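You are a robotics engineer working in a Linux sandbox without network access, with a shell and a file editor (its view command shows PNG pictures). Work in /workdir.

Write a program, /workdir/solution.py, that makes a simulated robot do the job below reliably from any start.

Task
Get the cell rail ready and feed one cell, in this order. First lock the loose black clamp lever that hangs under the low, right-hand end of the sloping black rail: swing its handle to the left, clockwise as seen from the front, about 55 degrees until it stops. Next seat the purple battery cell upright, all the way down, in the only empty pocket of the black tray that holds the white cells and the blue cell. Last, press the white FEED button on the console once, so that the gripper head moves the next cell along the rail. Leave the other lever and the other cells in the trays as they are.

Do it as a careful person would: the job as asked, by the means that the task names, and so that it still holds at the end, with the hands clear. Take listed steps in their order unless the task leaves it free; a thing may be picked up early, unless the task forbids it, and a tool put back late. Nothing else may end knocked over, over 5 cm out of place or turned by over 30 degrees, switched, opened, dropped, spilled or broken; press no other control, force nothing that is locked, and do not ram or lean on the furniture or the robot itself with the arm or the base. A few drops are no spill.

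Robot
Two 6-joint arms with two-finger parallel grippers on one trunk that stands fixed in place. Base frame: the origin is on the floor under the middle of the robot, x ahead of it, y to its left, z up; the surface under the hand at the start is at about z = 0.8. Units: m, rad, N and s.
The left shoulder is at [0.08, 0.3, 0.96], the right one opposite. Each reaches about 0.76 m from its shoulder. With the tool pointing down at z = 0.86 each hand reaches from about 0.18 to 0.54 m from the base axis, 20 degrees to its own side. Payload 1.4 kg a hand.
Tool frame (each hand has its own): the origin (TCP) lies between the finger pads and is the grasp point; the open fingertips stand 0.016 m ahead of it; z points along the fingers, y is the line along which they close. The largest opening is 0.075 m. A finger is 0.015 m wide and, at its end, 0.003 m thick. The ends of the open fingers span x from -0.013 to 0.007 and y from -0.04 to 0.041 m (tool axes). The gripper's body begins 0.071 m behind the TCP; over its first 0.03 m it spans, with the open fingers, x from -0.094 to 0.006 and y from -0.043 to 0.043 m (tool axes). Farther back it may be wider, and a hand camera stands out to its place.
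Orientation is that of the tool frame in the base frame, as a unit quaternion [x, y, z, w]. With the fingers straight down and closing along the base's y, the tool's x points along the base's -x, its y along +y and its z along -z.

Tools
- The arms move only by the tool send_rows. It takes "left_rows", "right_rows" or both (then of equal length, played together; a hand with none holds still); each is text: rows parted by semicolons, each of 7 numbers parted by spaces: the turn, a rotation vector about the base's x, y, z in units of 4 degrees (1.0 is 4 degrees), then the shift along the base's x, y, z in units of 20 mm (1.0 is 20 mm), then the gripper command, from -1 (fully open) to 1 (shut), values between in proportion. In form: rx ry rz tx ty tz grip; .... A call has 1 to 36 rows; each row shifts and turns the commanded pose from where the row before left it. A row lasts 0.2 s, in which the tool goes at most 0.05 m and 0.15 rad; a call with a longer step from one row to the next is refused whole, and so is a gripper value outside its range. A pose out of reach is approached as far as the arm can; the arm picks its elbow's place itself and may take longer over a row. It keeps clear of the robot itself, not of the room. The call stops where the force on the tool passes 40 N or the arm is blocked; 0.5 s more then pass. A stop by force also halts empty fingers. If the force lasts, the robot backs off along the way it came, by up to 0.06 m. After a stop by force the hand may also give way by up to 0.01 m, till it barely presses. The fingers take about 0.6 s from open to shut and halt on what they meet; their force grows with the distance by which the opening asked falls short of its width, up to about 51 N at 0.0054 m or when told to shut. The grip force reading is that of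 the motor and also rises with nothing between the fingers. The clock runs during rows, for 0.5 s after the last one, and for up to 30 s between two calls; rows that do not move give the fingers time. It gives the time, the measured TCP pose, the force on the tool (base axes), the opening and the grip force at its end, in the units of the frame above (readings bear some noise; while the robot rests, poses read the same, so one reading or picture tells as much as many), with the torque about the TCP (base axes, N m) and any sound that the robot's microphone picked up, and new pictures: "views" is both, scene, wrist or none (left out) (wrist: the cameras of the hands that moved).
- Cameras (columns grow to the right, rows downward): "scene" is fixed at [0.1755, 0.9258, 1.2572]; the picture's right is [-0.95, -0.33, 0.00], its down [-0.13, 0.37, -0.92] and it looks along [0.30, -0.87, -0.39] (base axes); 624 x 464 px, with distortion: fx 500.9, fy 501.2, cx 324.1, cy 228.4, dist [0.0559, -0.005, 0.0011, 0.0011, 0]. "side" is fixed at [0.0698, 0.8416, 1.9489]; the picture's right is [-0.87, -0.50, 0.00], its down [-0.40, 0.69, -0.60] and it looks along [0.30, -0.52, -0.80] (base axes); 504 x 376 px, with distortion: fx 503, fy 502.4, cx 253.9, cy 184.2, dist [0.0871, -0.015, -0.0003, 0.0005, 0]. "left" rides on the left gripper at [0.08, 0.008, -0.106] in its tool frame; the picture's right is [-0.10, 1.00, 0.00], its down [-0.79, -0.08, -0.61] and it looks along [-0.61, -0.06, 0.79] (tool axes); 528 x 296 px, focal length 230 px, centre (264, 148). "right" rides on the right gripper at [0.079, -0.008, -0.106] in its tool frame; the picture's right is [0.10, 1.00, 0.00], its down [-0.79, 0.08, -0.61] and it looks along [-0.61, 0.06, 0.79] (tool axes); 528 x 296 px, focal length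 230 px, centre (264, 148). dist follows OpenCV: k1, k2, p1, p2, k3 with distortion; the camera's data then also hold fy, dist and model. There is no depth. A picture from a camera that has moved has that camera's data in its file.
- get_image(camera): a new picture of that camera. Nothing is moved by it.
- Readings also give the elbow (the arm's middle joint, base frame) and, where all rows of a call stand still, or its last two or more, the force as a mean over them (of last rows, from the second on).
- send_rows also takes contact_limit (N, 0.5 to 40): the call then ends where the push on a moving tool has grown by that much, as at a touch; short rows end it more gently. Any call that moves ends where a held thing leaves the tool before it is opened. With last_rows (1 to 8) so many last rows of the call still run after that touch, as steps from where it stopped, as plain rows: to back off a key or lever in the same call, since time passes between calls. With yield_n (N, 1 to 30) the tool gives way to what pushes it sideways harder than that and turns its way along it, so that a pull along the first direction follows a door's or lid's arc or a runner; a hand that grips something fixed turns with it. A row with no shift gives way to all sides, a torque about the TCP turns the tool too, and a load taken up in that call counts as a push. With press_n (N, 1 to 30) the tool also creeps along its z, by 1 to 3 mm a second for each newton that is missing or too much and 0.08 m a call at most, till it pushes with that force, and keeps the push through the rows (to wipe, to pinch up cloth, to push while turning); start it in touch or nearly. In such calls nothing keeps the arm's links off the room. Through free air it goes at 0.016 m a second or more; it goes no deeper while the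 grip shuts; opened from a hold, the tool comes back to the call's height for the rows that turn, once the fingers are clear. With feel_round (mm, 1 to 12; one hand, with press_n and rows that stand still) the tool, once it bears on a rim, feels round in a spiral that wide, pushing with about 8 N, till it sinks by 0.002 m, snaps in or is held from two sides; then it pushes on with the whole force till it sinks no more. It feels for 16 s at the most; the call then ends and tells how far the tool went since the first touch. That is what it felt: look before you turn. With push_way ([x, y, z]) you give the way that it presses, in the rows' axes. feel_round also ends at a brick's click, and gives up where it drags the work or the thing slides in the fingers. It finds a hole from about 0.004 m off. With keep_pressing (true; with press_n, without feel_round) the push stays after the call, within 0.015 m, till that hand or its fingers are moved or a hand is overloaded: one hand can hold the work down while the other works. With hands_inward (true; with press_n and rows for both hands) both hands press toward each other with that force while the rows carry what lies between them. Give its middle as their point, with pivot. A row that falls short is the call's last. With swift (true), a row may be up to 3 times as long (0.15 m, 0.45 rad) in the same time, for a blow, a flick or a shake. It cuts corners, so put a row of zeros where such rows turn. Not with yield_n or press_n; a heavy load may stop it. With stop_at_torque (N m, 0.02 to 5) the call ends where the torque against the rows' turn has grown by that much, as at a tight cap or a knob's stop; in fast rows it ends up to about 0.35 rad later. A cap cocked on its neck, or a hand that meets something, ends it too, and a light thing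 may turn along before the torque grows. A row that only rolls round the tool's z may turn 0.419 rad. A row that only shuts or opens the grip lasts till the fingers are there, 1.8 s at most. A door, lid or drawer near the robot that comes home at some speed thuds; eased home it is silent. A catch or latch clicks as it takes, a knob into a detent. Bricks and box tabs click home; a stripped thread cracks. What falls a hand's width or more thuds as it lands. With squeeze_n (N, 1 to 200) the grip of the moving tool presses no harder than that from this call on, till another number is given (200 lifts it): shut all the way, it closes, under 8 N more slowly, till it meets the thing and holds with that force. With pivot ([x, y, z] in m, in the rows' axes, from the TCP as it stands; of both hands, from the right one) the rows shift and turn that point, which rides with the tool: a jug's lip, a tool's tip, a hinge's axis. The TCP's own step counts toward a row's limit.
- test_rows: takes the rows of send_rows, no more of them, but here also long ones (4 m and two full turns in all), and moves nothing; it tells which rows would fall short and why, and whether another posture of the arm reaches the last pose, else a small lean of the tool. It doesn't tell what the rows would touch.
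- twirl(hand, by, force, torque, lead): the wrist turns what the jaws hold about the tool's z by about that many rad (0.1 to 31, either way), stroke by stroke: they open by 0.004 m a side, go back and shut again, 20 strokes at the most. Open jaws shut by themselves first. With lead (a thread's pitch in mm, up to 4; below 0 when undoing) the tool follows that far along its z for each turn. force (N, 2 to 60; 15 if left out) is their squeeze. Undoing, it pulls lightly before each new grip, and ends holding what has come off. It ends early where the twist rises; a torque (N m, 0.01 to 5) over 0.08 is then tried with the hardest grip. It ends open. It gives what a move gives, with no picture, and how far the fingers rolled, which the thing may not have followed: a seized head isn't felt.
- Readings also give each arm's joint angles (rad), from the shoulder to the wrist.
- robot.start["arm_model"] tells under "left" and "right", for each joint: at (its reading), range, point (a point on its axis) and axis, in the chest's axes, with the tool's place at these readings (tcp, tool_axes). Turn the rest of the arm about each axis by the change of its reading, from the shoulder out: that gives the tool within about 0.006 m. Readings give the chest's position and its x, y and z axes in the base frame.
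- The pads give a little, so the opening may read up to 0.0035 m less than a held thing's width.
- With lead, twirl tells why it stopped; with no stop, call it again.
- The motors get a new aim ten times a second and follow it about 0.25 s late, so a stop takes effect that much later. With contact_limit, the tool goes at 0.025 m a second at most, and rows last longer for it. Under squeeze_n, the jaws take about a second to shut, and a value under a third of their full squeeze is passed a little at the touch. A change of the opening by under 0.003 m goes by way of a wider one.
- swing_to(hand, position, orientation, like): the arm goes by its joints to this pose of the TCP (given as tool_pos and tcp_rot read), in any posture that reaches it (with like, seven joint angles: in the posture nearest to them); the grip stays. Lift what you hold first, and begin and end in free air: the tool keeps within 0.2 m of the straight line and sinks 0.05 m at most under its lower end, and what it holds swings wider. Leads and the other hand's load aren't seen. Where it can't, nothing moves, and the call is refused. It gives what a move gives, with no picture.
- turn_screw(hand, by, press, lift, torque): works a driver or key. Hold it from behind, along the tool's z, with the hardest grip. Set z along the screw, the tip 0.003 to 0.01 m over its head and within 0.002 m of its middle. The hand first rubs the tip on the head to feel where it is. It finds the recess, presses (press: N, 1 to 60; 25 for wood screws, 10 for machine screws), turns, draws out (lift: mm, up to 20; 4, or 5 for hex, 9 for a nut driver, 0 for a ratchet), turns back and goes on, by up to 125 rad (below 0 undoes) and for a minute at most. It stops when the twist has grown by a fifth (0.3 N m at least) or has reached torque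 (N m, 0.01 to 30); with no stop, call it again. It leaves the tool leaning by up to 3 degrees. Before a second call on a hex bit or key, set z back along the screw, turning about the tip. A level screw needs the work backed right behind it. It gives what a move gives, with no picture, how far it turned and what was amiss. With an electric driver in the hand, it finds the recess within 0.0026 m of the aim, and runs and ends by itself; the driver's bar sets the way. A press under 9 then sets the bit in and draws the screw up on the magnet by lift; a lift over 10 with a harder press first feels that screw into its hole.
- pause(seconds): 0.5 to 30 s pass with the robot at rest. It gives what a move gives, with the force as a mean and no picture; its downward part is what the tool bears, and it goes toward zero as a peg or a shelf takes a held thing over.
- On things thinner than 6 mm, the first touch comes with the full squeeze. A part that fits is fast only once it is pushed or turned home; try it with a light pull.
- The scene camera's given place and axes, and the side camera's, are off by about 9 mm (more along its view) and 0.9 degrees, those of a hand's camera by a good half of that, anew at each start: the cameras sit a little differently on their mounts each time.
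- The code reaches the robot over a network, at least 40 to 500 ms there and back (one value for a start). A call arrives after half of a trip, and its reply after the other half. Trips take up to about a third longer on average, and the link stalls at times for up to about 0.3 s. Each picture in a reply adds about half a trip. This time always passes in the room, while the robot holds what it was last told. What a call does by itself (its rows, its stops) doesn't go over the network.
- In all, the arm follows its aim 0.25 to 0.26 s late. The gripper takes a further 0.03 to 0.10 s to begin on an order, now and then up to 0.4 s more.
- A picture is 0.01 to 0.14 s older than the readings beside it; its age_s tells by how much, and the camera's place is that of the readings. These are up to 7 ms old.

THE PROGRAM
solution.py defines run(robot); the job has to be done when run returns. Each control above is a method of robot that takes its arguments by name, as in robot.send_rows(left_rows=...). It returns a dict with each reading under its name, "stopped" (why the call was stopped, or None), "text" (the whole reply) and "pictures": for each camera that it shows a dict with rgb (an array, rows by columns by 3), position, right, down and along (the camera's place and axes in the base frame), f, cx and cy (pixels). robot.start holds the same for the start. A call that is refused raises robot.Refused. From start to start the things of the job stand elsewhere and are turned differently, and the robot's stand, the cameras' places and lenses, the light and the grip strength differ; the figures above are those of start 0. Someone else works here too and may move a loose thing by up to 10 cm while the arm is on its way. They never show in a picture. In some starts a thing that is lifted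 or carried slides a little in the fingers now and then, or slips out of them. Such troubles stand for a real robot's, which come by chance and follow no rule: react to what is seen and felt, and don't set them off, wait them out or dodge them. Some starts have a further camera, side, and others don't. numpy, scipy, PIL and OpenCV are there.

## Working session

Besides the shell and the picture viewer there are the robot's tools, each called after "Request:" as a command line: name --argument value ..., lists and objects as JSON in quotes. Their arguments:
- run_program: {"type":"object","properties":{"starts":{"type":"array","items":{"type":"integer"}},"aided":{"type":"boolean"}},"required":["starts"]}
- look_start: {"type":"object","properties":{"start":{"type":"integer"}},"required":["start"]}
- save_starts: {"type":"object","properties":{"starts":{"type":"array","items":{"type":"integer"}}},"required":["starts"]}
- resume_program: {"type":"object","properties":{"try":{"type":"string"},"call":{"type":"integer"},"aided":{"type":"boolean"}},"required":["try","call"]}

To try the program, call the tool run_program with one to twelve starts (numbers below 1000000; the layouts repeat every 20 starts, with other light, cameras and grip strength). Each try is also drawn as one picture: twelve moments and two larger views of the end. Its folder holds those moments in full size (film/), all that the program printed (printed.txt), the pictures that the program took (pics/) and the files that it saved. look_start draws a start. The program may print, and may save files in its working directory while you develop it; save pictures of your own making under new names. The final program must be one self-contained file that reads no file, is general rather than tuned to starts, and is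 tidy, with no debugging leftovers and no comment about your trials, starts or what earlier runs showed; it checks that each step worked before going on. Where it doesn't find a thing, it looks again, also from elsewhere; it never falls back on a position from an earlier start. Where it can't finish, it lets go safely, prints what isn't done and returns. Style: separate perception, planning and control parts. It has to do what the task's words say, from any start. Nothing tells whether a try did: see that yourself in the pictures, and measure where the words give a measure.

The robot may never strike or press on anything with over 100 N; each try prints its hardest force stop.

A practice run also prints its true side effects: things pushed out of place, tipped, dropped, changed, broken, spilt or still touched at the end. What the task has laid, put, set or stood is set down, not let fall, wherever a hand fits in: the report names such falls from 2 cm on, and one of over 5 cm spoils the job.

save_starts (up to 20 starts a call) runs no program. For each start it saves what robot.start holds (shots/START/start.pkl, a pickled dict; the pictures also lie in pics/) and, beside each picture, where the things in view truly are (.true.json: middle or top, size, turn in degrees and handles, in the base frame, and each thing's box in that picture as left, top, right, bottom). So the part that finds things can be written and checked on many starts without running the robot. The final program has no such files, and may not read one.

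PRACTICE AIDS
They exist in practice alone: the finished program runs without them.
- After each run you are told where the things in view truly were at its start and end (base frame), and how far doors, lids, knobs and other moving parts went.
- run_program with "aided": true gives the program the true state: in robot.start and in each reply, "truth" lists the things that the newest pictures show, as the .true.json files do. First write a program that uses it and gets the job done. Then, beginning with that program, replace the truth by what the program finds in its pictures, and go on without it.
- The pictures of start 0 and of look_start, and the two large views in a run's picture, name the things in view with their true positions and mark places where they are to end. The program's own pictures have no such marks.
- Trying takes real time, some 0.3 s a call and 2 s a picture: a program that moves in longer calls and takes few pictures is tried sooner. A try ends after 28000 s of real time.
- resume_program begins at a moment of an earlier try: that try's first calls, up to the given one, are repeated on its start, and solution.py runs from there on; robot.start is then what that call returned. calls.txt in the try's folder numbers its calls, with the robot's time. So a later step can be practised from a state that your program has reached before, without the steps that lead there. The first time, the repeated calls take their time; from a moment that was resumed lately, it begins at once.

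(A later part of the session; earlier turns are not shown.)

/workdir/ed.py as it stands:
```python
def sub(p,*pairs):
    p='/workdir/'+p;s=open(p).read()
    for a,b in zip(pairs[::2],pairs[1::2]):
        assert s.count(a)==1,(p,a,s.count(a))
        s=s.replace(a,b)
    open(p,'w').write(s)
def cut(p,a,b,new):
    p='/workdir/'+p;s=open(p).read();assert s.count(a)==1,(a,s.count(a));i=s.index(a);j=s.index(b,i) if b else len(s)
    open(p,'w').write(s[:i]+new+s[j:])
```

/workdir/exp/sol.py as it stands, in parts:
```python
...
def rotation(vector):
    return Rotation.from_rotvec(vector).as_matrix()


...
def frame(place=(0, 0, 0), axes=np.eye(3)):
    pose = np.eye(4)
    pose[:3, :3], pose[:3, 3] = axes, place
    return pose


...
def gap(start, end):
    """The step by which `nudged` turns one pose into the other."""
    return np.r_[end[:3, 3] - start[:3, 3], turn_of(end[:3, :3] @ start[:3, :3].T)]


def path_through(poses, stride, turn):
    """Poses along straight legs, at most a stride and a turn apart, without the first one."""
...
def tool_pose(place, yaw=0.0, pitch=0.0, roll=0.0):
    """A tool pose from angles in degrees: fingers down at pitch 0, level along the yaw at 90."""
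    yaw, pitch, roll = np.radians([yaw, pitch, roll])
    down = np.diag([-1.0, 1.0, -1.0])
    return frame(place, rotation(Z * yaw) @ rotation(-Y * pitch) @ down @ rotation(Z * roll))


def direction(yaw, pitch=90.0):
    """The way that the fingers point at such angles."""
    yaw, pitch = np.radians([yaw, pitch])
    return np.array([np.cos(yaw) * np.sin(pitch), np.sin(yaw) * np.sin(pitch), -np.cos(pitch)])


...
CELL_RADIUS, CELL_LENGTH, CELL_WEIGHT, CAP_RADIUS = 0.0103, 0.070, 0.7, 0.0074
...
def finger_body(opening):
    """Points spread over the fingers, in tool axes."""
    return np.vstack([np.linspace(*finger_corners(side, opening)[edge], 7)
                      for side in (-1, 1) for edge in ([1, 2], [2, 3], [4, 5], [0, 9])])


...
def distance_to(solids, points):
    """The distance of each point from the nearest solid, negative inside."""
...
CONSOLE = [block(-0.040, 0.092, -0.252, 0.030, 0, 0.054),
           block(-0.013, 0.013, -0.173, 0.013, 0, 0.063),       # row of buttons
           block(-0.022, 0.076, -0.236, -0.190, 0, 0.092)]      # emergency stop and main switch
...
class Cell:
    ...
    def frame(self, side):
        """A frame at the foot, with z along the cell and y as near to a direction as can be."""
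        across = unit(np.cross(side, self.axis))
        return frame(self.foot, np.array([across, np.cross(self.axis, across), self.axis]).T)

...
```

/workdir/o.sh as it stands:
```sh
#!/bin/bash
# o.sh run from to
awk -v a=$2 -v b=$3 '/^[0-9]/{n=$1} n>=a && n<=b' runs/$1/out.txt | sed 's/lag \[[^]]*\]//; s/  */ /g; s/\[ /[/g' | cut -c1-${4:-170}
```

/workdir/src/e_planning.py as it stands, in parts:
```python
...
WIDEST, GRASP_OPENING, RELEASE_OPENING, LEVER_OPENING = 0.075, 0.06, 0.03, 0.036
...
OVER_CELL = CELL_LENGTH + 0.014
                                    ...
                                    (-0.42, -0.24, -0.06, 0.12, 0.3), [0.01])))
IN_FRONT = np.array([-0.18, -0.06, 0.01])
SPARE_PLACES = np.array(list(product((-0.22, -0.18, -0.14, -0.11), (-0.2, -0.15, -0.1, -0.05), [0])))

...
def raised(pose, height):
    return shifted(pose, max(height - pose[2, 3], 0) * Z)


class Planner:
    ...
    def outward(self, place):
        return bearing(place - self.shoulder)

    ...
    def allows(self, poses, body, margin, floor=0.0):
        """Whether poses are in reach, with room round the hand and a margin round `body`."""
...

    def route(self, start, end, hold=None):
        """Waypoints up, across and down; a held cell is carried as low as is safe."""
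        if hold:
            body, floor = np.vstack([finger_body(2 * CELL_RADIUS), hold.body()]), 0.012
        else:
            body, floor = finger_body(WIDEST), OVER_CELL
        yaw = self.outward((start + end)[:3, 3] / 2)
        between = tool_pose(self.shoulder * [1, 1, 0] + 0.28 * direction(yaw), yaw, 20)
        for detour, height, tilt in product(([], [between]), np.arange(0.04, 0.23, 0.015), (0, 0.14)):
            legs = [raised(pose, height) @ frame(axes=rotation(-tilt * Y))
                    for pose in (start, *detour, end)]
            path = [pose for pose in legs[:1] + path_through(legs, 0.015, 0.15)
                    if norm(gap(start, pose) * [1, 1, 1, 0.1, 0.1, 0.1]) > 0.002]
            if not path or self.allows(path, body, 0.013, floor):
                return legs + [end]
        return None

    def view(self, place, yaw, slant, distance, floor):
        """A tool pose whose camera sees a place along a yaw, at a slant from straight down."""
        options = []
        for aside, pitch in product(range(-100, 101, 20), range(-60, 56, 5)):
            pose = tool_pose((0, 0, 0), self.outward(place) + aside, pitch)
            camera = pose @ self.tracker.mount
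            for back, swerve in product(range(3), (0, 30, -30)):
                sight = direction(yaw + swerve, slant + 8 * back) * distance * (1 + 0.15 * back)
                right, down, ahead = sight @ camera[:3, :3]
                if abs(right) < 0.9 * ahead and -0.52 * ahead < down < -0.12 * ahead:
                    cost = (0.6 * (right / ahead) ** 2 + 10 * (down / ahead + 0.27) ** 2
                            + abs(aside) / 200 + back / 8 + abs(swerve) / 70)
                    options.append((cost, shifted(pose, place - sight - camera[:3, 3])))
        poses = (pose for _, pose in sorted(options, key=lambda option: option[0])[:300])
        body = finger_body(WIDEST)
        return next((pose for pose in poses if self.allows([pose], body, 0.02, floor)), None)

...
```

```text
truly, at the start (base frame, m): right black clamp lever middle [0.801, -0.383, 0.982], turned to 55.0 degrees (shut 0.0, open 55.0); purple returned cell middle [0.373, -0.306, 0.835], turned 26.0 degrees; black infeed tray pocket eight top [0.62, -0.097, 0.803], turned -90.0 degrees; white feed button middle [0.517, -0.179, 0.857], slid to -0.0 (shut 0.0, open 0.003); green cycle button middle [0.517, -0.299, 0.857], slid to -0.0 (shut 0.0, open 0.003); black reset button middle [0.517, -0.339, 0.857], slid to -0.0 (shut 0.0, open 0.003); yellow label button middle [0.517, -0.259, 0.857], slid to -0.0 (shut 0.0, open 0.003); tester contact pin middle [0.522, 0.338, 0.854], slid to -0.0 (shut 0.0, open 0.004); red tester probe middle [0.522, 0.23, 0.856], slid to 0.0 (shut 0.0, open 0.013); blue push button middle [0.517, -0.219, 0.857], slid to -0.0 (shut 0.0, open 0.003); red emergency stop middle [0.517, -0.392, 0.877], slid to 0.0 (shut 0.0, open 0.006); red main switch middle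 [0.571, -0.392, 0.862], turned to 90.0 degrees (shut 0.0, open 90.0); orange charge button middle [0.52, 0.452, 0.845], slid to -0.0 (shut 0.0, open 0.003); green test button middle [0.603, 0.222, 0.845], slid to -0.0 (shut 0.0, open 0.003); red charger probe middle [0.518, 0.521, 0.856], slid to 0.0 (shut 0.0, open 0.013); black charge dial middle [0.597, 0.472, 0.849], turned to 0.0 degrees (shut 0.0, open 90.0)
truly, at the end (base frame, m): right black clamp lever middle [0.801, -0.366, 0.979], turned to -0.0 degrees (shut 0.0, open 55.0); purple returned cell middle [0.622, -0.097, 0.838], turned 56.0 degrees; black infeed tray pocket eight top [0.62, -0.097, 0.803], turned -90.0 degrees; white feed button middle [0.517, -0.179, 0.857], slid to -0.0 (shut 0.0, open 0.003); tester contact pin middle [0.522, 0.338, 0.854], slid to -0.0 (shut 0.0, open 0.004); red tester probe middle [0.522, 0.23, 0.856], slid to 0.0 (shut 0.0, open 0.013); orange charge button middle [0.52, 0.452, 0.845], slid to -0.0 (shut 0.0, open 0.003); green cycle button middle [0.517, -0.299, 0.857], slid to -0.0 (shut 0.0, open 0.003); green test button middle [0.603, 0.222, 0.845], slid to -0.0 (shut 0.0, open 0.003); yellow label button middle [0.517, -0.259, 0.857], slid to -0.0 (shut 0.0, open 0.003); black reset button middle [0.517, -0.339, 0.857], slid to -0.0 (shut 0.0, open 0.003); red emergency stop middle [0.517, -0.392, 0.877], slid to 0.0 (shut 0.0, open 0.006); blue push button middle [0.517, -0.219, 0.857], slid to -0.0 (shut 0.0, open 0.003); red charger probe middle [0.518, 0.521, 0.856], slid to 0.0 (shut 0.0, open 0.013); black charge dial middle [0.597, 0.472, 0.849], turned to 0.0 degrees (shut 0.0, open 90.0); red main switch middle [0.571, -0.392, 0.862], turned to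 90.0 degrees (shut 0.0, open 90.0)
truly, parts that move: right black clamp lever turns from 0 (shut) to 55 (open) degrees: 55 at the start, -0 to 55 on the way, -0 at the end; white feed button slides from 0 (shut) to 3 (open) mm: -0 at the start, -0 to 3 on the way, -0 at the end; green cycle button slides from 0 (shut) to 3 (open) mm: -0 at the start, -0 to -0 on the way, -0 at the end; black reset button slides from 0 (shut) to 3 (open) mm: -0 at the start, -0 to -0 on the way, -0 at the end; yellow label button slides from 0 (shut) to 3 (open) mm: -0 at the start, -0 to -0 on the way, -0 at the end; tester contact pin slides from 0 (shut) to 4 (open) mm: -0 at the start, -0 to -0 on the way, -0 at the end; red tester probe slides from 0 (shut) to 13 (open) mm: 0 at the start, 0 to 0 on the way, 0 at the end; blue push button slides from 0 (shut) to 3 (open) mm: -0 at the start, -0 to -0 on the way, -0 at the end
Done: lock the clamp lever.
Done: seat the purple cell.
Done: press FEED.

start 66: the program ran to its end; ended at 103 s after 42 calls; force stops 0; side effects: none; picture: runs/018_start66/film.png
truly, at the start (base frame, m): right black clamp lever middle [0.801, -0.383, 0.982], turned to 55.0 degrees (shut 0.0, open 55.0); purple returned cell middle [0.283, -0.15, 0.835], turned 0.0 degrees; black infeed tray pocket eight top [0.413, -0.097, 0.803], turned -90.0 degrees; white feed button middle [0.517, -0.179, 0.857], slid to -0.0 (shut 0.0, open 0.003); green cycle button middle [0.517, -0.299, 0.857], slid to -0.0 (shut 0.0, open 0.003); black reset button middle [0.517, -0.339, 0.857], slid to -0.0 (shut 0.0, open 0.003); yellow label button middle [0.517, -0.259, 0.857], slid to -0.0 (shut 0.0, open 0.003); tester contact pin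 middle [0.522, 0.338, 0.854], slid to -0.0 (shut 0.0, open 0.004); red tester probe middle [0.522, 0.23, 0.856], slid to 0.0 (shut 0.0, open 0.013); blue push button middle [0.517, -0.219, 0.857], slid to -0.0 (shut 0.0, open 0.003); red emergency stop middle [0.517, -0.392, 0.877], slid to 0.0 (shut 0.0, open 0.006); labelled cell middle [0.468, 0.129, 0.838], turned -27.0 degrees; red main switch middle [0.571, -0.392, 0.862], turned to 90.0 degrees (shut 0.0, open 90.0); orange charge button middle [0.52, 0.452, 0.845], slid to -0.0 (shut 0.0, open 0.003); green finished tray middle [0.411, 0.11, 0.813], turned -90.0 degrees; new cell middle [0.375, -0.097, 0.838], turned -61.0 degrees
truly, at the end (base frame, m): right black clamp lever middle [0.801, -0.366, 0.979], turned to -0.0 degrees (shut 0.0, open 55.0); purple returned cell middle [0.412, -0.098, 0.838], turned -4.0 degrees; black infeed tray pocket eight top [0.413, -0.097, 0.803], turned -90.0 degrees; white feed button middle [0.517, -0.179, 0.857], slid to -0.0 (shut 0.0, open 0.003); tester contact pin middle [0.522, 0.338, 0.854], slid to -0.0 (shut 0.0, open 0.004); red tester probe middle [0.522, 0.23, 0.856], slid to 0.0 (shut 0.0, open 0.013); labelled cell middle [0.468, 0.129, 0.838], turned -27.0 degrees; orange charge button middle [0.52, 0.452, 0.845], slid to -0.0 (shut 0.0, open 0.003); green finished tray middle [0.411, 0.11, 0.813], turned -90.0 degrees; labelled cell middle [0.43, 0.091, 0.838], turned -161.0 degrees; green test button middle [0.603, 0.222, 0.845], slid to -0.0 (shut 0.0, open 0.003); labelled cell middle [0.468, 0.091, 0.838], turned -136.0 degrees; green cycle button middle [0.517, -0.299, 0.857], slid to -0.0 (shut 0.0, open 0.003); yellow label button middle [0.517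, -0.259, 0.857], slid to -0.0 (shut 0.0, open 0.003); black reset button middle [0.517, -0.339, 0.857], slid to -0.0 (shut 0.0, open 0.003); red emergency stop middle [0.517, -0.392, 0.877], slid to 0.0 (shut 0.0, open 0.006)
truly, parts that move: right black clamp lever turns from 0 (shut) to 55 (open) degrees: 55 at the start, -0 to 55 on the way, -0 at the end; white feed button slides from 0 (shut) to 3 (open) mm: -0 at the start, -0 to 3 on the way, -0 at the end; green cycle button slides from 0 (shut) to 3 (open) mm: -0 at the start, -0 to -0 on the way, -0 at the end; black reset button slides from 0 (shut) to 3 (open) mm: -0 at the start, -0 to -0 on the way, -0 at the end; yellow label button slides from 0 (shut) to 3 (open) mm: -0 at the start, -0 to -0 on the way, -0 at the end; tester contact pin slides from 0 (shut) to 4 (open) mm: -0 at the start, -0 to -0 on the way, -0 at the end; red tester probe slides from 0 (shut) to 13 (open) mm: 0 at the start, 0 to 0 on the way, 0 at the end; blue push button slides from 0 (shut) to 3 (open) mm: -0 at the start, -0 to -0 on the way, -0 at the end
Done: lock the clamp lever.
Done: seat the purple cell.
Done: press FEED.

start 67: the program ran to its end; ended at 107 s after 40 calls; force stops 0; side effects: none; picture: runs/018_start67/film.png
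truly, at the start (base frame, m): right black clamp lever middle [0.801, -0.383, 0.982], turned to 55.0 degrees (shut 0.0, open 55.0); purple returned cell middle [0.349, -0.24, 0.835], turned 43.0 degrees; white feed button middle [0.517, -0.179, 0.857], slid to -0.0 (shut 0.0, open 0.003); green cycle button middle [0.517, -0.299, 0.857], slid to -0.0 (shut 0.0, open 0.003); yellow label button middle [0.517, -0.259, 0.857], slid to -0.0 (shut 0.0, open 0.003); black reset button middle [0.517, -0.339, 0.857], slid to -0.0 (shut 0.0, open 0.003); tester contact pin middle [0.522, 0.338, 0.854], slid to -0.0 (shut 0.0, open 0.004); red tester probe middle [0.522, 0.23, 0.856], slid to 0.0 (shut 0.0, open 0.013); blue push button middle [0.517, -0.219, 0.857], slid to -0.0 (shut 0.0, open 0.003); red emergency stop middle [0.517, -0.392, 0.877], slid to 0.0 (shut 0.0, open 0.006); red main switch middle [0.571, -0.392, 0.862], turned to 90.0 degrees (shut 0.0, open 90.0); orange charge button middle [0.52, 0.452, 0.845], slid to -0.0 (shut 0.0, open 0.003); green test button middle [0.603, 0.222, 0.845], slid to -0.0 (shut 0.0, open 0.003); red charger probe middle [0.518, 0.521, 0.856], slid to 0.0 (shut 0.0, open 0.013); new cell middle [0.557, -0.097, 0.838], turned -61.0 degrees; black charge dial middle [0.597, 0.472, 0.849], turned to 0.0 degrees (shut 0.0, open 90.0)
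truly, at the end (base frame, m): right black clamp lever middle [0.801, -0.366, 0.979], turned to -0.0 degrees (shut 0.0, open 55.0); purple returned cell middle [0.596, -0.096, 0.838], turned 57.0 degrees; black infeed tray pocket eight top [0.595, -0.097, 0.803], turned -90.0 degrees; white feed button middle [0.517, -0.179, 0.857], slid to -0.0 (shut 0.0, open 0.003); tester contact pin middle [0.522, 0.338, 0.854], slid to -0.0 (shut 0.0, open 0.004); red tester probe middle [0.522, 0.23, 0.856], slid to 0.0 (shut 0.0, open 0.013); orange charge button middle [0.52, 0.452, 0.845], slid to -0.0 (shut 0.0, open 0.003); green cycle button middle [0.517, -0.299, 0.857], slid to -0.0 (shut 0.0, open 0.003); yellow label button middle [0.517, -0.259, 0.857], slid to -0.0 (shut 0.0, open 0.003); green test button middle [0.603, 0.222, 0.845], slid to -0.0 (shut 0.0, open 0.003); black reset button middle [0.517, -0.339, 0.857], slid to -0.0 (shut 0.0, open 0.003); red emergency stop middle [0.517, -0.392, 0.877], slid to 0.0 (shut 0.0, open 0.006); blue push button middle [0.517, -0.219, 0.857], slid to -0.0 (shut 0.0, open 0.003); red charger probe middle [0.518, 0.521, 0.856], slid to 0.0 (shut 0.0, open 0.013); black charge dial middle [0.597, 0.472, 0.849], turned to 0.0 degrees (shut 0.0, open 90.0); red main switch middle [0.571, -0.392, 0.862], turned to 90.0 degrees (shut 0.0, open 90.0)
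truly, parts that move: right black clamp lever turns from 0 (shut) to 55 (open) degrees: 55 at the start, -0 to 55 on the way, -0 at the end; white feed button slides from 0 (shut) to 3 (open) mm: -0 at the start, -0 to 3 on the way, -0 at the end; green cycle button slides from 0 (shut) to 3 (open) mm: -0 at the start, -0 to -0 on the way, -0 at the end; yellow label button slides from 0 (shut) to 3 (open) mm: -0 at the start, -0 to -0 on the way, -0 at the end; black reset button slides from 0 (shut) to 3 (open) mm: -0 at the start, -0 to -0 on the way, -0 at the end; tester contact pin slides from 0 (shut) to 4 (open) mm: -0 at the start, -0 to -0 on the way, -0 at the end; red tester probe slides from 0 (shut) to 13 (open) mm: 0 at the start, 0 to 0 on the way, 0 at the end; blue push button slides from 0 (shut) to 3 (open) mm: -0 at the start, -0 to -0 on the way, -0 at the end
Done: lock the clamp lever.
Done: seat the purple cell.
Done: press FEED.

start 68: the program ran to its end; ended at 112 s after 47 calls; force stops 0; side effects: none; picture: runs/018_start68/film.png
truly, at the start (base frame, m): right black clamp lever middle [0.801, -0.383, 0.982], turned to 55.0 degrees (shut 0.0, open 55.0); purple returned cell middle [0.315, -0.229, 0.835], turned -104.0 degrees; black infeed tray pocket eight top [0.512, -0.097, 0.803], turned -90.0 degrees; white feed button middle [0.517, -0.179, 0.857], slid to -0.0 (shut 0.0, open 0.003); green cycle button middle [0.517, -0.299, 0.857], slid to -0.0 (shut 0.0, open 0.003); yellow label button middle [0.517, -0.259, 0.857], slid to -0.0 (shut 0.0, open 0.003); black reset button middle [0.517, -0.339, 0.857], slid to -0.0 (shut 0.0, open 0.003); tester contact pin middle [0.522, 0.338, 0.854],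 slid to -0.0 (shut 0.0, open 0.004); red tester probe middle [0.522, 0.23, 0.856], slid to 0.0 (shut 0.0, open 0.013); blue push button middle [0.517, -0.219, 0.857], slid to -0.0 (shut 0.0, open 0.003); red emergency stop middle [0.517, -0.392, 0.877], slid to 0.0 (shut 0.0, open 0.006); red main switch middle [0.571, -0.392, 0.862], turned to 90.0 degrees (shut 0.0, open 90.0); orange charge button middle [0.52, 0.452, 0.845], slid to -0.0 (shut 0.0, open 0.003); new cell middle [0.474, -0.097, 0.838], turned -61.0 degrees; green test button middle [0.603, 0.222, 0.845], slid to -0.0 (shut 0.0, open 0.003); green finished tray middle [0.51, 0.11, 0.813], turned -90.0 degrees
truly, at the end (base frame, m): right black clamp lever middle [0.801, -0.366, 0.979], turned to -0.0 degrees (shut 0.0, open 55.0); purple returned cell middle [0.512, -0.097, 0.838], turned -95.0 degrees; black infeed tray pocket eight top [0.512, -0.097, 0.803], turned -90.0 degrees; white feed button middle [0.517, -0.179, 0.857], slid to -0.0 (shut 0.0, open 0.003); tester contact pin middle [0.522, 0.338, 0.854], slid to -0.0 (shut 0.0, open 0.004); red tester probe middle [0.522, 0.23, 0.856], slid to 0.0 (shut 0.0, open 0.013); orange charge button middle [0.52, 0.452, 0.845], slid to -0.0 (shut 0.0, open 0.003); green cycle button middle [0.517, -0.299, 0.857], slid to -0.0 (shut 0.0, open 0.003); green test button middle [0.603, 0.222, 0.845], slid to -0.0 (shut 0.0, open 0.003); yellow label button middle [0.517, -0.259, 0.857], slid to -0.0 (shut 0.0, open 0.003); black reset button middle [0.517, -0.339, 0.857], slid to -0.0 (shut 0.0, open 0.003); red emergency stop middle [0.517, -0.392, 0.877], slid to 0.0 (shut 0.0, open 0.006); green finished tray middle [0.51, 0.11, 0.813], turned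 -90.0 degrees; blue push button middle [0.517, -0.219, 0.857], slid to -0.0 (shut 0.0, open 0.003); labelled cell middle [0.567, 0.129, 0.838], turned -27.0 degrees; labelled cell middle [0.529, 0.091, 0.838], turned -161.0 degrees
truly, parts that move: right black clamp lever turns from 0 (shut) to 55 (open) degrees: 55 at the start, -0 to 55 on the way, -0 at the end; white feed button slides from 0 (shut) to 3 (open) mm: -0 at the start, -0 to 3 on the way, -0 at the end; green cycle button slides from 0 (shut) to 3 (open) mm: -0 at the start, -0 to -0 on the way, -0 at the end; yellow label button slides from 0 (shut) to 3 (open) mm: -0 at the start, -0 to -0 on the way, -0 at the end; black reset button slides from 0 (shut) to 3 (open) mm: -0 at the start, -0 to -0 on the way, -0 at the end; tester contact pin slides from 0 (shut) to 4 (open) mm: -0 at the start, -0 to -0 on the way, -0 at the end; red tester probe slides from 0 (shut) to 13 (open) mm: 0 at the start, 0 to 0 on the way, 0 at the end; blue push button slides from 0 (shut) to 3 (open) mm: -0 at the start, -0 to -0 on the way, -0 at the end
Done: lock the clamp lever.
Done: seat the purple cell.
Done: press FEED.

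start 69: the program ran to its end; ended at 104 s after 42 calls; force stops 0; side effects: none; picture: runs/018_start69/film.png
truly, at the start (base frame, m): right black clamp lever middle [0.801, -0.433, 0.982], turned to 55.0 degrees (shut 0.0, open 55.0); purple returned cell middle [0.291, -0.367, 0.835], turned 63.0 degrees; black infeed tray pocket eight top [0.428, -0.147, 0.803], turned -90.0 degrees; white feed button middle [0.517, -0.229, 0.857], slid to -0.0 (shut 0.0, open 0.003); yellow label button middle [0.517, -0.309, 0.857], slid to -0.0 (shut 0.0, open 0.003); blue push button middle [0.517, -0.269, 0.857], slid to -0.0 (shut 0.0, open 0.003); green cycle button middle [0.517, -0.349, 0.857], slid to -0.0 (shut 0.0, open 0.003); black reset button middle [0.517, -0.389, 0.857], slid to -0.0 (shut 0.0, open 0.003); new cell middle [0.39, -0.147, 0.838], turned -61.0 degrees; orange charge button middle [0.52, 0.402, 0.845], slid to -0.0 (shut 0.0, open 0.003); red tester probe middle [0.522, 0.18, 0.856], slid to 0.0 (shut 0.0, open 0.013); red emergency stop middle [0.517, -0.442, 0.877], slid to 0.0 (shut 0.0, open 0.006); new cell middle [0.39, -0.109, 0.838], turned -99.0 degrees; blue returned cell middle [0.428, -0.109, 0.838], turned -70.0 degrees; red charger probe middle [0.518, 0.471, 0.856], slid to 0.0 (shut 0.0, open 0.013); black infeed tray middle [0.409, -0.09, 0.813], turned -90.0 degrees
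truly, at the end (base frame, m): right black clamp lever middle [0.801, -0.416, 0.979], turned to -0.0 degrees (shut 0.0, open 55.0); purple returned cell middle [0.427, -0.148, 0.838], turned 105.0 degrees; black infeed tray pocket eight top [0.428, -0.147, 0.803], turned -90.0 degrees; white feed button middle [0.517, -0.229, 0.857], slid to -0.0 (shut 0.0, open 0.003); orange charge button middle [0.52, 0.402, 0.845], slid to -0.0 (shut 0.0, open 0.003); red tester probe middle [0.522, 0.18, 0.856], slid to 0.0 (shut 0.0, open 0.013); red charger probe middle [0.518, 0.471, 0.856], slid to 0.0 (shut 0.0, open 0.013); new cell middle [0.39, -0.147, 0.838], turned -61.0 degrees; black charge dial middle [0.597, 0.422, 0.849], turned to 0.0 degrees (shut 0.0, open 90.0); yellow label button middle [0.517, -0.309, 0.857], slid to -0.0 (shut 0.0, open 0.003); blue push button middle [0.517, -0.269, 0.857], slid to -0.0 (shut 0.0, open 0.003); labelled cell middle [0.483, 0.079, 0.838], turned -27.0 degrees; green test button middle [0.603, 0.172, 0.845], slid to -0.0 (shut 0.0, open 0.003); green cycle button middle [0.517, -0.349, 0.857], slid to -0.0 (shut 0.0, open 0.003); new cell middle [0.39, -0.109, 0.838], turned -99.0 degrees; amber charger hood middle [0.518, 0.523, 0.873], turned to -0.0 degrees (shut 0.0, open 80.0)
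truly, parts that move: right black clamp lever turns from 0 (shut) to 55 (open) degrees: 55 at the start, 0 to 55 on the way, -0 at the end; white feed button slides from 0 (shut) to 3 (open) mm: -0 at the start, -0 to 3 on the way, -0 at the end; yellow label button slides from 0 (shut) to 3 (open) mm: -0 at the start, -0 to -0 on the way, -0 at the end; blue push button slides from 0 (shut) to 3 (open) mm: -0 at the start, -0 to -0 on the way, -0 at the end; green cycle button slides from 0 (shut) to 3 (open) mm: -0 at the start, -0 to -0 on the way, -0 at the end; black reset button slides from 0 (shut) to 3 (open) mm: -0 at the start, -0 to -0 on the way, -0 at the end; orange charge button slides from 0 (shut) to 3 (open) mm: -0 at the start, -0 to -0 on the way, -0 at the end; red tester probe slides from 0 (shut) to 13 (open) mm: 0 at the start, 0 to 0 on the way, 0 at the end
Done: lock the clamp lever.
Done: seat the purple cell.
Done: press FEED.

start 70: the program ran to its end; ended at 104 s after 43 calls; force stops 0; side effects: none; picture: runs/018_start70/film.png
truly, at the start (base frame, m): right black clamp lever middle [0.801, 0.217, 0.982], turned to 55.0 degrees (shut 0.0, open 55.0); purple returned cell middle [0.274, 0.31, 0.835], turned -148.0 degrees; black infeed tray pocket eight top [0.441, 0.503, 0.803], turned -90.0 degrees; white feed button middle [0.517, 0.421, 0.857], slid to -0.0 (shut 0.0, open 0.003); green cycle button middle [0.517, 0.301, 0.857], slid to -0.0 (shut 0.0, open 0.003); black reset button middle [0.517, 0.261, 0.857], slid to -0.0 (shut 0.0, open 0.003); yellow label button middle [0.517, 0.341, 0.857], slid to -0.0 (shut 0.0, open 0.003); blue push button middle [0.517, 0.381, 0.857], slid to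 -0.0 (shut 0.0, open 0.003); red emergency stop middle [0.517, 0.208, 0.877], slid to 0.0 (shut 0.0, open 0.006); red air valve middle [0.544, -0.312, 0.935], turned to 90.0 degrees (shut 0.0, open 90.0); black pressure knob middle [0.544, -0.357, 0.942], turned to 250.0 degrees (shut 0.0, open 300.0); red main switch middle [0.571, 0.208, 0.862], turned to 90.0 degrees (shut 0.0, open 90.0); new cell middle [0.403, 0.503, 0.838], turned -61.0 degrees; sponge middle [0.525, -0.15, 0.816]; new cell middle [0.403, 0.541, 0.838], turned -99.0 degrees; blue returned cell middle [0.441, 0.541, 0.838], turned -70.0 degrees
truly, at the end (base frame, m): right black clamp lever middle [0.801, 0.234, 0.979], turned to -0.0 degrees (shut 0.0, open 55.0); purple returned cell middle [0.441, 0.502, 0.838], turned -159.0 degrees; black infeed tray pocket eight top [0.441, 0.503, 0.803], turned -90.0 degrees; white feed button middle [0.517, 0.421, 0.857], slid to -0.0 (shut 0.0, open 0.003); red air valve middle [0.544, -0.312, 0.935], turned to 90.0 degrees (shut 0.0, open 90.0); black pressure knob middle [0.544, -0.357, 0.942], turned to 250.0 degrees (shut 0.0, open 300.0); green cycle button middle [0.517, 0.301, 0.857], slid to -0.0 (shut 0.0, open 0.003); black reset button middle [0.517, 0.261, 0.857], slid to -0.0 (shut 0.0, open 0.003); red emergency stop middle [0.517, 0.208, 0.877], slid to 0.0 (shut 0.0, open 0.006); yellow label button middle [0.517, 0.341, 0.857], slid to -0.0 (shut 0.0, open 0.003); blue push button middle [0.517, 0.381, 0.857], slid to -0.0 (shut 0.0, open 0.003); new cell middle [0.403, 0.503, 0.838], turned -61.0 degrees; red main switch middle [0.571, 0.208, 0.862], turned to 90.0 degrees (shut 0.0, open 90.0); new cell middle [0.403, 0.541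, 0.838], turned -99.0 degrees; sponge middle [0.525, -0.15, 0.816]; blue returned cell middle [0.441, 0.541, 0.838], turned -70.0 degrees
truly, parts that move: right black clamp lever turns from 0 (shut) to 55 (open) degrees: 55 at the start, -0 to 55 on the way, -0 at the end; white feed button slides from 0 (shut) to 3 (open) mm: -0 at the start, -0 to 3 on the way, -0 at the end; green cycle button slides from 0 (shut) to 3 (open) mm: -0 at the start, -0 to -0 on the way, -0 at the end; black reset button slides from 0 (shut) to 3 (open) mm: -0 at the start, -0 to -0 on the way, -0 at the end; yellow label button slides from 0 (shut) to 3 (open) mm: -0 at the start, -0 to -0 on the way, -0 at the end; blue push button slides from 0 (shut) to 3 (open) mm: -0 at the start, -0 to -0 on the way, -0 at the end; red emergency stop slides from 0 (shut) to 6 (open) mm: 0 at the start, 0 to 0 on the way, 0 at the end; red air valve turns from 0 (shut) to 90 (open) degrees: 90 at the start, 90 to 90 on the way, 90 at the end
Done: lock the clamp lever.
Done: seat the purple cell.
Done: press FEED.

start 72: the program ran to its end; ended at 161 s after 59 calls; force stops 0; side effects: none; picture: runs/018_start72/film.png
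truly, at the start (base frame, m): right black clamp lever middle [0.801, -0.383, 0.982], turned to 55.0 degrees (shut 0.0, open 55.0); purple returned cell middle [0.275, -0.277, 0.811], turned -65.0 degrees; black infeed tray pocket eight top [0.411, -0.097, 0.803], turned -90.0 degrees; white feed button middle [0.517, -0.179, 0.857], slid to -0.0 (shut 0.0, open 0.003); green cycle button middle [0.517, -0.299, 0.857], slid to -0.0 (shut 0.0, open 0.003); black reset button middle [0.517, -0.339, 0.857], slid to -0.0 (shut 0.0, open 0.003); yellow label button middle [0.517, -0.259, 0.857], slid to -0.0 (shut 0.0, open 0.003); tester contact pin middle [0.522, 0.338, 0.854], slid to -0.0 (shut 0.0, open 0.004); blue push button middle [0.517, -0.219, 0.857], slid to -0.0 (shut 0.0, open 0.003); red tester probe middle [0.522, 0.23, 0.856], slid to 0.0 (shut 0.0, open 0.013); red emergency stop middle [0.517, -0.392, 0.877], slid to 0.0 (shut 0.0, open 0.006); labelled cell middle [0.466, 0.129, 0.838], turned -27.0 degrees; red main switch middle [0.571, -0.392, 0.862], turned to 90.0 degrees (shut 0.0, open 90.0); orange charge button middle [0.52, 0.452, 0.845], slid to -0.0 (shut 0.0, open 0.003); green finished tray middle [0.409, 0.11, 0.813], turned -90.0 degrees; new cell middle [0.373, -0.097, 0.838], turned -61.0 degrees
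truly, at the end (base frame, m): right black clamp lever middle [0.801, -0.366, 0.979], turned to -0.0 degrees (shut 0.0, open 55.0); purple returned cell middle [0.412, -0.098, 0.838], turned -25.0 degrees; black infeed tray pocket eight top [0.411, -0.097, 0.803], turned -90.0 degrees; white feed button middle [0.517, -0.179, 0.857], slid to -0.0 (shut 0.0, open 0.003); tester contact pin middle [0.522, 0.338, 0.854], slid to -0.0 (shut 0.0, open 0.004); red tester probe middle [0.522, 0.23, 0.856], slid to 0.0 (shut 0.0, open 0.013); labelled cell middle [0.466, 0.129, 0.838], turned -27.0 degrees; orange charge button middle [0.52, 0.452, 0.845], slid to -0.0 (shut 0.0, open 0.003); green finished tray middle [0.409, 0.11, 0.813], turned -90.0 degrees; labelled cell middle [0.428, 0.091, 0.838], turned -161.0 degrees; green cycle button middle [0.517, -0.299, 0.857], slid to -0.0 (shut 0.0, open 0.003); black reset button middle [0.517, -0.339, 0.857], slid to -0.0 (shut 0.0, open 0.003); yellow label button middle [0.517, -0.259, 0.857], slid to -0.0 (shut 0.0, open 0.003); green test button middle [0.603, 0.222, 0.845], slid to -0.0 (shut 0.0, open 0.003); labelled cell middle [0.466, 0.091, 0.838], turned -136.0 degrees; red emergency stop middle [0.517, -0.392, 0.877], slid to 0.0 (shut 0.0, open 0.006)
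truly, parts that move: right black clamp lever turns from 0 (shut) to 55 (open) degrees: 55 at the start, -0 to 55 on the way, -0 at the end; white feed button slides from 0 (shut) to 3 (open) mm: -0 at the start, -0 to 3 on the way, -0 at the end; green cycle button slides from 0 (shut) to 3 (open) mm: -0 at the start, -0 to -0 on the way, -0 at the end; black reset button slides from 0 (shut) to 3 (open) mm: -0 at the start, -0 to -0 on the way, -0 at the end; yellow label button slides from 0 (shut) to 3 (open) mm: -0 at the start, -0 to -0 on the way, -0 at the end; tester contact pin slides from 0 (shut) to 4 (open) mm: -0 at the start, -0 to -0 on the way, -0 at the end; blue push button slides from 0 (shut) to 3 (open) mm: -0 at the start, -0 to -0 on the way, -0 at the end; red tester probe slides from 0 (shut) to 13 (open) mm: 0 at the start, 0 to 0 on the way, 0 at the end
Done: lock the clamp lever.
Done: seat the purple cell.
Done: press FEED.

start 75: the program ran to its end; ended at 109 s after 45 calls; force stops 0; side effects: none; picture: runs/018_start75/film.png
truly, at the start (base frame, m): right black clamp lever middle [0.801, -0.383, 0.982], turned to 55.0 degrees (shut 0.0, open 55.0); purple returned cell middle [0.437, -0.303, 0.835], turned -134.0 degrees; black infeed tray pocket eight top [0.638, -0.097, 0.803], turned -90.0 degrees; white feed button middle [0.517, -0.179, 0.857], slid to -0.0 (shut 0.0, open 0.003); green cycle button middle [0.517, -0.299, 0.857], slid to -0.0 (shut 0.0, open 0.003); black reset button middle [0.517, -0.339, 0.857], slid to -0.0 (shut 0.0, open 0.003); yellow label button middle [0.517, -0.259, 0.857], slid to -0.0 (shut 0.0, open 0.003); tester contact pin middle [0.522, 0.338, 0.854],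 slid to -0.0 (shut 0.0, open 0.004); red tester probe middle [0.522, 0.23, 0.856], slid to 0.0 (shut 0.0, open 0.013); blue push button middle [0.517, -0.219, 0.857], slid to -0.0 (shut 0.0, open 0.003); red emergency stop middle [0.517, -0.392, 0.877], slid to 0.0 (shut 0.0, open 0.006); red main switch middle [0.571, -0.392, 0.862], turned to 90.0 degrees (shut 0.0, open 90.0); green test button middle [0.603, 0.222, 0.845], slid to -0.0 (shut 0.0, open 0.003); red charger probe middle [0.518, 0.521, 0.856], slid to 0.0 (shut 0.0, open 0.013); new cell middle [0.6, -0.097, 0.838], turned -61.0 degrees; amber charger hood middle [0.518, 0.573, 0.873], turned to -0.0 degrees (shut 0.0, open 80.0)
truly, at the end (base frame, m): right black clamp lever middle [0.801, -0.366, 0.979], turned to -0.0 degrees (shut 0.0, open 55.0); purple returned cell middle [0.639, -0.096, 0.838], turned -118.0 degrees; black infeed tray pocket eight top [0.638, -0.097, 0.803], turned -90.0 degrees; white feed button middle [0.517, -0.179, 0.857], slid to -0.0 (shut 0.0, open 0.003); tester contact pin middle [0.522, 0.338, 0.854], slid to -0.0 (shut 0.0, open 0.004); red tester probe middle [0.522, 0.23, 0.856], slid to 0.0 (shut 0.0, open 0.013); green test button middle [0.603, 0.222, 0.845], slid to -0.0 (shut 0.0, open 0.003); green cycle button middle [0.517, -0.299, 0.857], slid to -0.0 (shut 0.0, open 0.003); yellow label button middle [0.517, -0.259, 0.857], slid to -0.0 (shut 0.0, open 0.003); black reset button middle [0.517, -0.339, 0.857], slid to -0.0 (shut 0.0, open 0.003); red emergency stop middle [0.517, -0.392, 0.877], slid to 0.0 (shut 0.0, open 0.006); blue push button middle [0.517, -0.219, 0.857], slid to -0.0 (shut 0.0, open 0.003); red charger probe middle [0.518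, 0.521, 0.856], slid to 0.0 (shut 0.0, open 0.013); red main switch middle [0.571, -0.392, 0.862], turned to 90.0 degrees (shut 0.0, open 90.0); amber charger hood middle [0.518, 0.573, 0.873], turned to -0.0 degrees (shut 0.0, open 80.0); green finished tray middle [0.636, 0.11, 0.813], turned -90.0 degrees
truly, parts that move: right black clamp lever turns from 0 (shut) to 55 (open) degrees: 55 at the start, -0 to 55 on the way, -0 at the end; white feed button slides from 0 (shut) to 3 (open) mm: -0 at the start, -0 to 3 on the way, -0 at the end; green cycle button slides from 0 (shut) to 3 (open) mm: -0 at the start, -0 to -0 on the way, -0 at the end; black reset button slides from 0 (shut) to 3 (open) mm: -0 at the start, -0 to -0 on the way, -0 at the end; yellow label button slides from 0 (shut) to 3 (open) mm: -0 at the start, -0 to -0 on the way, -0 at the end; tester contact pin slides from 0 (shut) to 4 (open) mm: -0 at the start, -0 to -0 on the way, -0 at the end; red tester probe slides from 0 (shut) to 13 (open) mm: 0 at the start, 0 to 0 on the way, 0 at the end; blue push button slides from 0 (shut) to 3 (open) mm: -0 at the start, -0 to -0 on the way, -0 at the end
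Done: lock the clamp lever.
Done: seat the purple cell.
Done: press FEED.

start 77: the program ran to its end; ended at 129 s after 52 calls; force stops 0; side effects: none; picture: runs/018_start77/film.png
truly, at the start (base frame, m): right black clamp lever middle [0.801, -0.283, 0.982], turned to 55.0 degrees (shut 0.0, open 55.0); purple returned cell middle [0.242, -0.237, 0.835], turned 99.0 degrees; black infeed tray pocket eight top [0.457, 0.003, 0.803], turned -90.0 degrees; white feed button middle [0.517, -0.079, 0.857], slid to -0.0 (shut 0.0, open 0.003); red emergency stop middle [0.517, -0.292, 0.877], slid to 0.0 (shut 0.0, open 0.006); red tester probe middle [0.522, 0.33, 0.856], slid to 0.0 (shut 0.0, open 0.013); green finished tray middle [0.455, 0.21, 0.813], turned -90.0 degrees; black reset button middle [0.517, -0.239, 0.857], slid to -0.0 (shut 0.0, open 0.003); labelled cell middle [0.474, 0.191, 0.838], turned -161.0 degrees; labelled cell middle [0.512, 0.229, 0.838], turned -27.0 degrees; green cycle button middle [0.517, -0.199, 0.857], slid to -0.0 (shut 0.0, open 0.003); labelled cell middle [0.512, 0.191, 0.838], turned -136.0 degrees; red main switch middle [0.571, -0.292, 0.862], turned to 90.0 degrees (shut 0.0, open 90.0); yellow label button middle [0.517, -0.159, 0.857], slid to -0.0 (shut 0.0, open 0.003); new cell middle [0.419, 0.117, 0.838], turned -110.0 degrees; new cell middle [0.457, 0.117, 0.838], turned 129.0 degrees
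truly, at the end (base frame, m): right black clamp lever middle [0.801, -0.266, 0.979], turned to -0.0 degrees (shut 0.0, open 55.0); purple returned cell middle [0.456, 0.004, 0.838], turned 78.0 degrees; black infeed tray pocket eight top [0.457, 0.003, 0.803], turned -90.0 degrees; white feed button middle [0.517, -0.079, 0.857], slid to -0.0 (shut 0.0, open 0.003); red tester probe middle [0.522, 0.33, 0.856], slid to 0.0 (shut 0.0, open 0.013); green finished tray middle [0.455, 0.21, 0.813], turned -90.0 degrees; labelled cell middle [0.474, 0.191, 0.838], turned -161.0 degrees; labelled cell middle [0.512, 0.229, 0.838], turned -27.0 degrees; labelled cell middle [0.512, 0.191, 0.838], turned -136.0 degrees; new cell middle [0.419, 0.117, 0.838], turned -110.0 degrees; new cell middle [0.457, 0.117, 0.838], turned 129.0 degrees; green test button middle [0.603, 0.322, 0.845], slid to -0.0 (shut 0.0, open 0.003); red emergency stop middle [0.517, -0.292, 0.877], slid to 0.0 (shut 0.0, open 0.006); new cell middle [0.419, 0.079, 0.838], turned 94.0 degrees; new cell middle [0.457, 0.079, 0.838], turned 46.0 degrees; black reset button middle [0.517, -0.239, 0.857], slid to -0.0 (shut 0.0, open 0.003)
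truly, parts that move: right black clamp lever turns from 0 (shut) to 55 (open) degrees: 55 at the start, -0 to 55 on the way, -0 at the end; white feed button slides from 0 (shut) to 3 (open) mm: -0 at the start, -0 to 3 on the way, -0 at the end; red emergency stop slides from 0 (shut) to 6 (open) mm: 0 at the start, 0 to 0 on the way, 0 at the end; red tester probe slides from 0 (shut) to 13 (open) mm: 0 at the start, 0 to 0 on the way, 0 at the end; black reset button slides from 0 (shut) to 3 (open) mm: -0 at the start, -0 to -0 on the way, -0 at the end; green cycle button slides from 0 (shut) to 3 (open) mm: -0 at the start, -0 to -0 on the way, -0 at the end; red main switch turns from 0 (shut) to 90 (open) degrees: 90 at the start, 90 to 90 on the way, 90 at the end; yellow label button slides from 0 (shut) to 3 (open) mm: -0 at the start, -0 to -0 on the way, -0 at the end
Done: lock the clamp lever.
Done: seat the purple cell.
Done: press FEED.
```

```bash
cd /workdir; for s in 60 61 62 65 66 67 68 69 70 72 75 77; do f=runs/018_start$s/out.txt; echo -n "$s: $(grep find_cell $f | head -1 | cut -c1-40) | entries $(grep -c enter_pocket $f) | slides "; grep foot_slide $f | awk '{printf "%s ", $2}'; echo; done; cat runs/018_start60/calls.txt | sed -n 22,27p | cut -c1-200; ls runs/018_start60; cat exp/t6.py
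```

```text
60:    find_cell [-182.3 -104.2   35. ] ax [ | entries 2 | slides -1.0 0.5 0.5 0.5 0.5 -0.2 0.0 0.0 
61:    find_cell [-229.9 -142.    35. ] ax [ | entries 1 | slides -0.5 0.5 0.0 0.5 0.5 
62:    find_cell [ -89.5 -124.1   35. ] ax [ | entries 1 | slides 0.0 0.0 0.0 0.0 0.0 0.0 
65:    find_cell [-143.4 -127.1   35. ] ax [ | entries 1 | slides 0.0 0.0 0.0 
66:    find_cell [-233.8   30.    35. ] ax [ | entries 1 | slides 0.0 1.0 0.5 1.0 
67:    find_cell [-167.3  -61.    35. ] ax [ | entries 1 | slides -1.0 -0.5 -1.0 
68:    find_cell [-201.6  -50.    35. ] ax [ | entries 2 | slides -0.5 0.5 0.8 1.0 0.8 0.5 -0.5 1.0 0.5 1.0 
69:    find_cell [-225.6 -138.7   35. ] ax [ | entries 1 | slides -1.0 0.0 0.0 0.0 0.0 
70:    find_cell [-243.1 -111.4   35. ] ax [ | entries 1 | slides -1.0 -0.5 -0.5 -0.5 
72:    find_cell [-243.2  -98.5   10.3] ax [ | entries 1 | slides 0.0 0.0 -0.5 0.0 0.5 0.5 0.5 0.5 
75:    find_cell [ -79.5 -124.5   35. ] ax [ | entries 1 | slides -0.5 -1.0 0.0 -0.5 0.0 
77:    find_cell None  | entries 2 | slides -0.5 0.5 0.5 0.0 0.5 0.5 0.5 -0.5 0.5 0.5 0.5 0.5 
22 60.8 s send_rows
23 63.1 s send_rows
24 65.1 s send_rows
25 69.4 s send_rows
26 72.5 s send_rows
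27 75.8 s send_rows
calls.txt
film
film.png
log.pkl
out.txt
pics
printed.txt
solution.py
from lib import *
# offline planning check over layouts
FY={**{k:.421 for k in(0,10,18)},**{k:-.079 for k in(1,2,4,11,13,14,17,19)},**{k:-.179 for k in(3,5,6,7,8,12,15,16)},9:-.229}
D={0:(.432,.336,.317),1:(.473,.287,-.221),2:(.592,.427,-.203),3:(.499,.294,-.104),4:(.484,.27,-.057),5:(.62,.373,-.306),6:(.413,.283,-.15),7:(.595,.349,-.24),8:(.512,.315,-.229),9:(.428,.291,-.367),10:(.441,.274,.31),11:(.49,.308,-.067),12:(.411,.275,-.277),13:(.629,.417,-.066),14:(.593,.413,-.127),15:(.638,.437,-.303),16:(.618,.353,-.154),17:(.457,.242,-.237),18:(.6,.394,.281),19:(.483,.292,-.149)}
def setup(k):
    S=pickle.load(open(f'/workdir/shots/{k}/start.pkl','rb'));h='left' if FY[k]>0 else 'right'
    t=Tracker(Linkage(S,h),S);O=np.array([.517,FY[k],.8]);t.base=frame(-O);t.found=True
    tray=Tray(np.array([D[k][0]-.517-.019,.139,0]),4);return Planner(t,tray),np.r_[D[k][1:],.8]-O
lean=lambda h:round(np.degrees(np.arctan2(-h.axis[0],-h.axis[2])))
if __name__=='__main__':
  for k in range(20):
    P,c=setup(k);a=rotation(Z*.436)@X
    cell=Cell(c,Z) if k!=12 else Cell(c+.0105*Z-.035*a,a)
    t0=time.time();g=plan_grasp(P.tracker,P.tray,cell)
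    if not g: print(k,'none');continue
    hold,yaw=g;py=P.put_yaw(hold,P.tray.seat);s=''
    if py is not None:
        r=P.route(shifted(holding_pose(hold,cell,yaw),.02*Z),holding_pose(hold,Cell(P.tray.seat+.045*Z,Z),py),hold)
        s=f'q3 {P.tracker.angles_for(holding_pose(hold,Cell(P.tray.seat,Z),py),P.tracker.linkage.home)[0][2]:.2f} put {py:.0f} out {P.outward(P.tray.seat):.0f} route {r and [round(hold.carried(p).foot[2]*1e3) for p in r]}'
    else: s=str(P.standing_rest(hold,P.spare_places(c)))
    print(k,'lean',lean(hold),'depth %.0f'%(70-1e3*norm(hold.foot-[-.002,0,0])),'yaw %.0f'%yaw,s,'%.1fs'%(time.time()-t0))
```

```bash
cd /workdir; cp -r src src_018; cat ed.py; python3 - <<'P'
from ed import *
cut('src/e_planning.py','    def route(self, start, end, hold=None):','    def view(self, place','''    def crossing(self, start, end, hold, origin):
        """Both poses raised to the lowest height at which the way between them is free."""
        if hold:
            body, floor = np.vstack([finger_body(2 * CELL_RADIUS), hold.body()]), 0.012
        else:
            body, floor = finger_body(WIDEST), OVER_CELL
        for height, tilt in product(np.arange(0.04, 0.23, 0.015), (0, 0.14)):
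            ends = [raised(pose, height) @ frame(axes=rotation(-tilt * Y)) for pose in (start, end)]
            path = [pose for pose in ends[:1] + path_through(ends, 0.015, 0.15)
                    if norm(gap(origin, pose) * [1, 1, 1, 0.1, 0.1, 0.1]) > 0.002]
            if not path or self.allows(path, body, 0.013, floor):
                return ends
        return None

    def route(self, start, end, hold=None):
        """Waypoints up, across and down; a held cell is carried round the console, not over it."""
        yaw = self.outward((start + end)[:3, 3] / 2)
        detours = [[], [tool_pose(self.shoulder * [1, 1, 0] + 0.28 * direction(yaw), yaw, 20)]]
        track = np.linspace(start[:3, 3], end[:3, 3], 30) * [1, 1, 0]
        if hold and distance_to(CONSOLE, track).min() < 2 * CELL_RADIUS:
            detours.insert(0, [frame(PAST_CONSOLE, end[:3, :3])])
        for detour in detours:
            stops = [start, *detour, end]
            legs = [self.crossing(a, b, hold, start) for a, b in zip(stops, stops[1:])]
            if all(legs):
                return sum(legs, []) + [end]
        return None

''')
sub('src/e_planning.py','''IN_FRONT = np.array([-0.18, -0.06, 0.01])
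''','''IN_FRONT, PAST_CONSOLE = np.array([(-0.18, -0.06, 0.01), (-0.075, 0.065, 0)])
''')
P
grep -n "def view" -B3 src/e_planning.py | head; ./o.sh 018_start77 18 24 140
```

```text
def sub(p,*pairs):
    p='/workdir/'+p;s=open(p).read()
    for a,b in zip(pairs[::2],pairs[1::2]):
        assert s.count(a)==1,(p,a,s.count(a))
        s=s.replace(a,b)
    open(p,'w').write(s)
def cut(p,a,b,new):
    p='/workdir/'+p;s=open(p).read();assert s.count(a)==1,(a,s.count(a));i=s.index(a);j=s.index(b,i) if b else len(s)
    open(p,'w').write(s[:i]+new+s[j:])
116-                return sum(legs, []) + [end]
117-        return None
118-
119:    def view(self, place, yaw, slant, distance, floor):
18 move<travel<look_at 42.0 at [-105.1 16.3 214.7] err [-2.1 -1. 0.9] [-0.4 -0.2 -0.2] w 59.8 
 marks [42. 43. 38. 32. 1. 32. 29. 29.]
 find_tray [-60.4 83. 3. ] 0.1 91/128 89/128 32/123 29/117 47/128 106/144
19 move<travel<look_at 46.1 at [-218.8 -66.4 190.6] err [0.4 4.9 -0.9] [0.1 -0.1 0.4] w 59.8 
 find_cell None 
20 move<travel<look_at 48.0 at [-237.7 -73. 191.7] err [1.1 -0.6 0.1] [0. -0. -0.4] w 59.8 
 find_cell None 
21 move<travel<look_at 50.7 at [-172.7 -83.2 230.8] err [-2.4 1. 1. ] [-0.1 0. 0.4] w 59.8 
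 find_cell None 
22 move<travel<look_at 53.9 at [-323.5 -80.7 191. ] err [2. -0.6 -0.6] [0.2 -0.4 -0.3] w 59.8 
 find_cell [-274.6 -158.6 35. ] ax [0. 0. 57.] 44/48 20/48
23 move<travel<look_at 56.5 at [-303. -102.6 116.9] err [0.6 0.8 0.3] [0.3 -0.1 0.4] w 59.8 
 find_cell [-274.1 -157.3 35. ] ax [0. 0. 57.] 48/48 22/48
 marks [45.]
 plan_grasp (20.0, array([16., -0., 50.]), 59) 
24 move<travel<pick_up 61.0 at [-274.4 -159.7 92.7] err [0.6 -0.7 0.3] [-0.1 -0.1 -0.4] w 59.8 
 follow_cell [-274.6 -157. 35.3] ax [0. 0. 57.] 47/48
```

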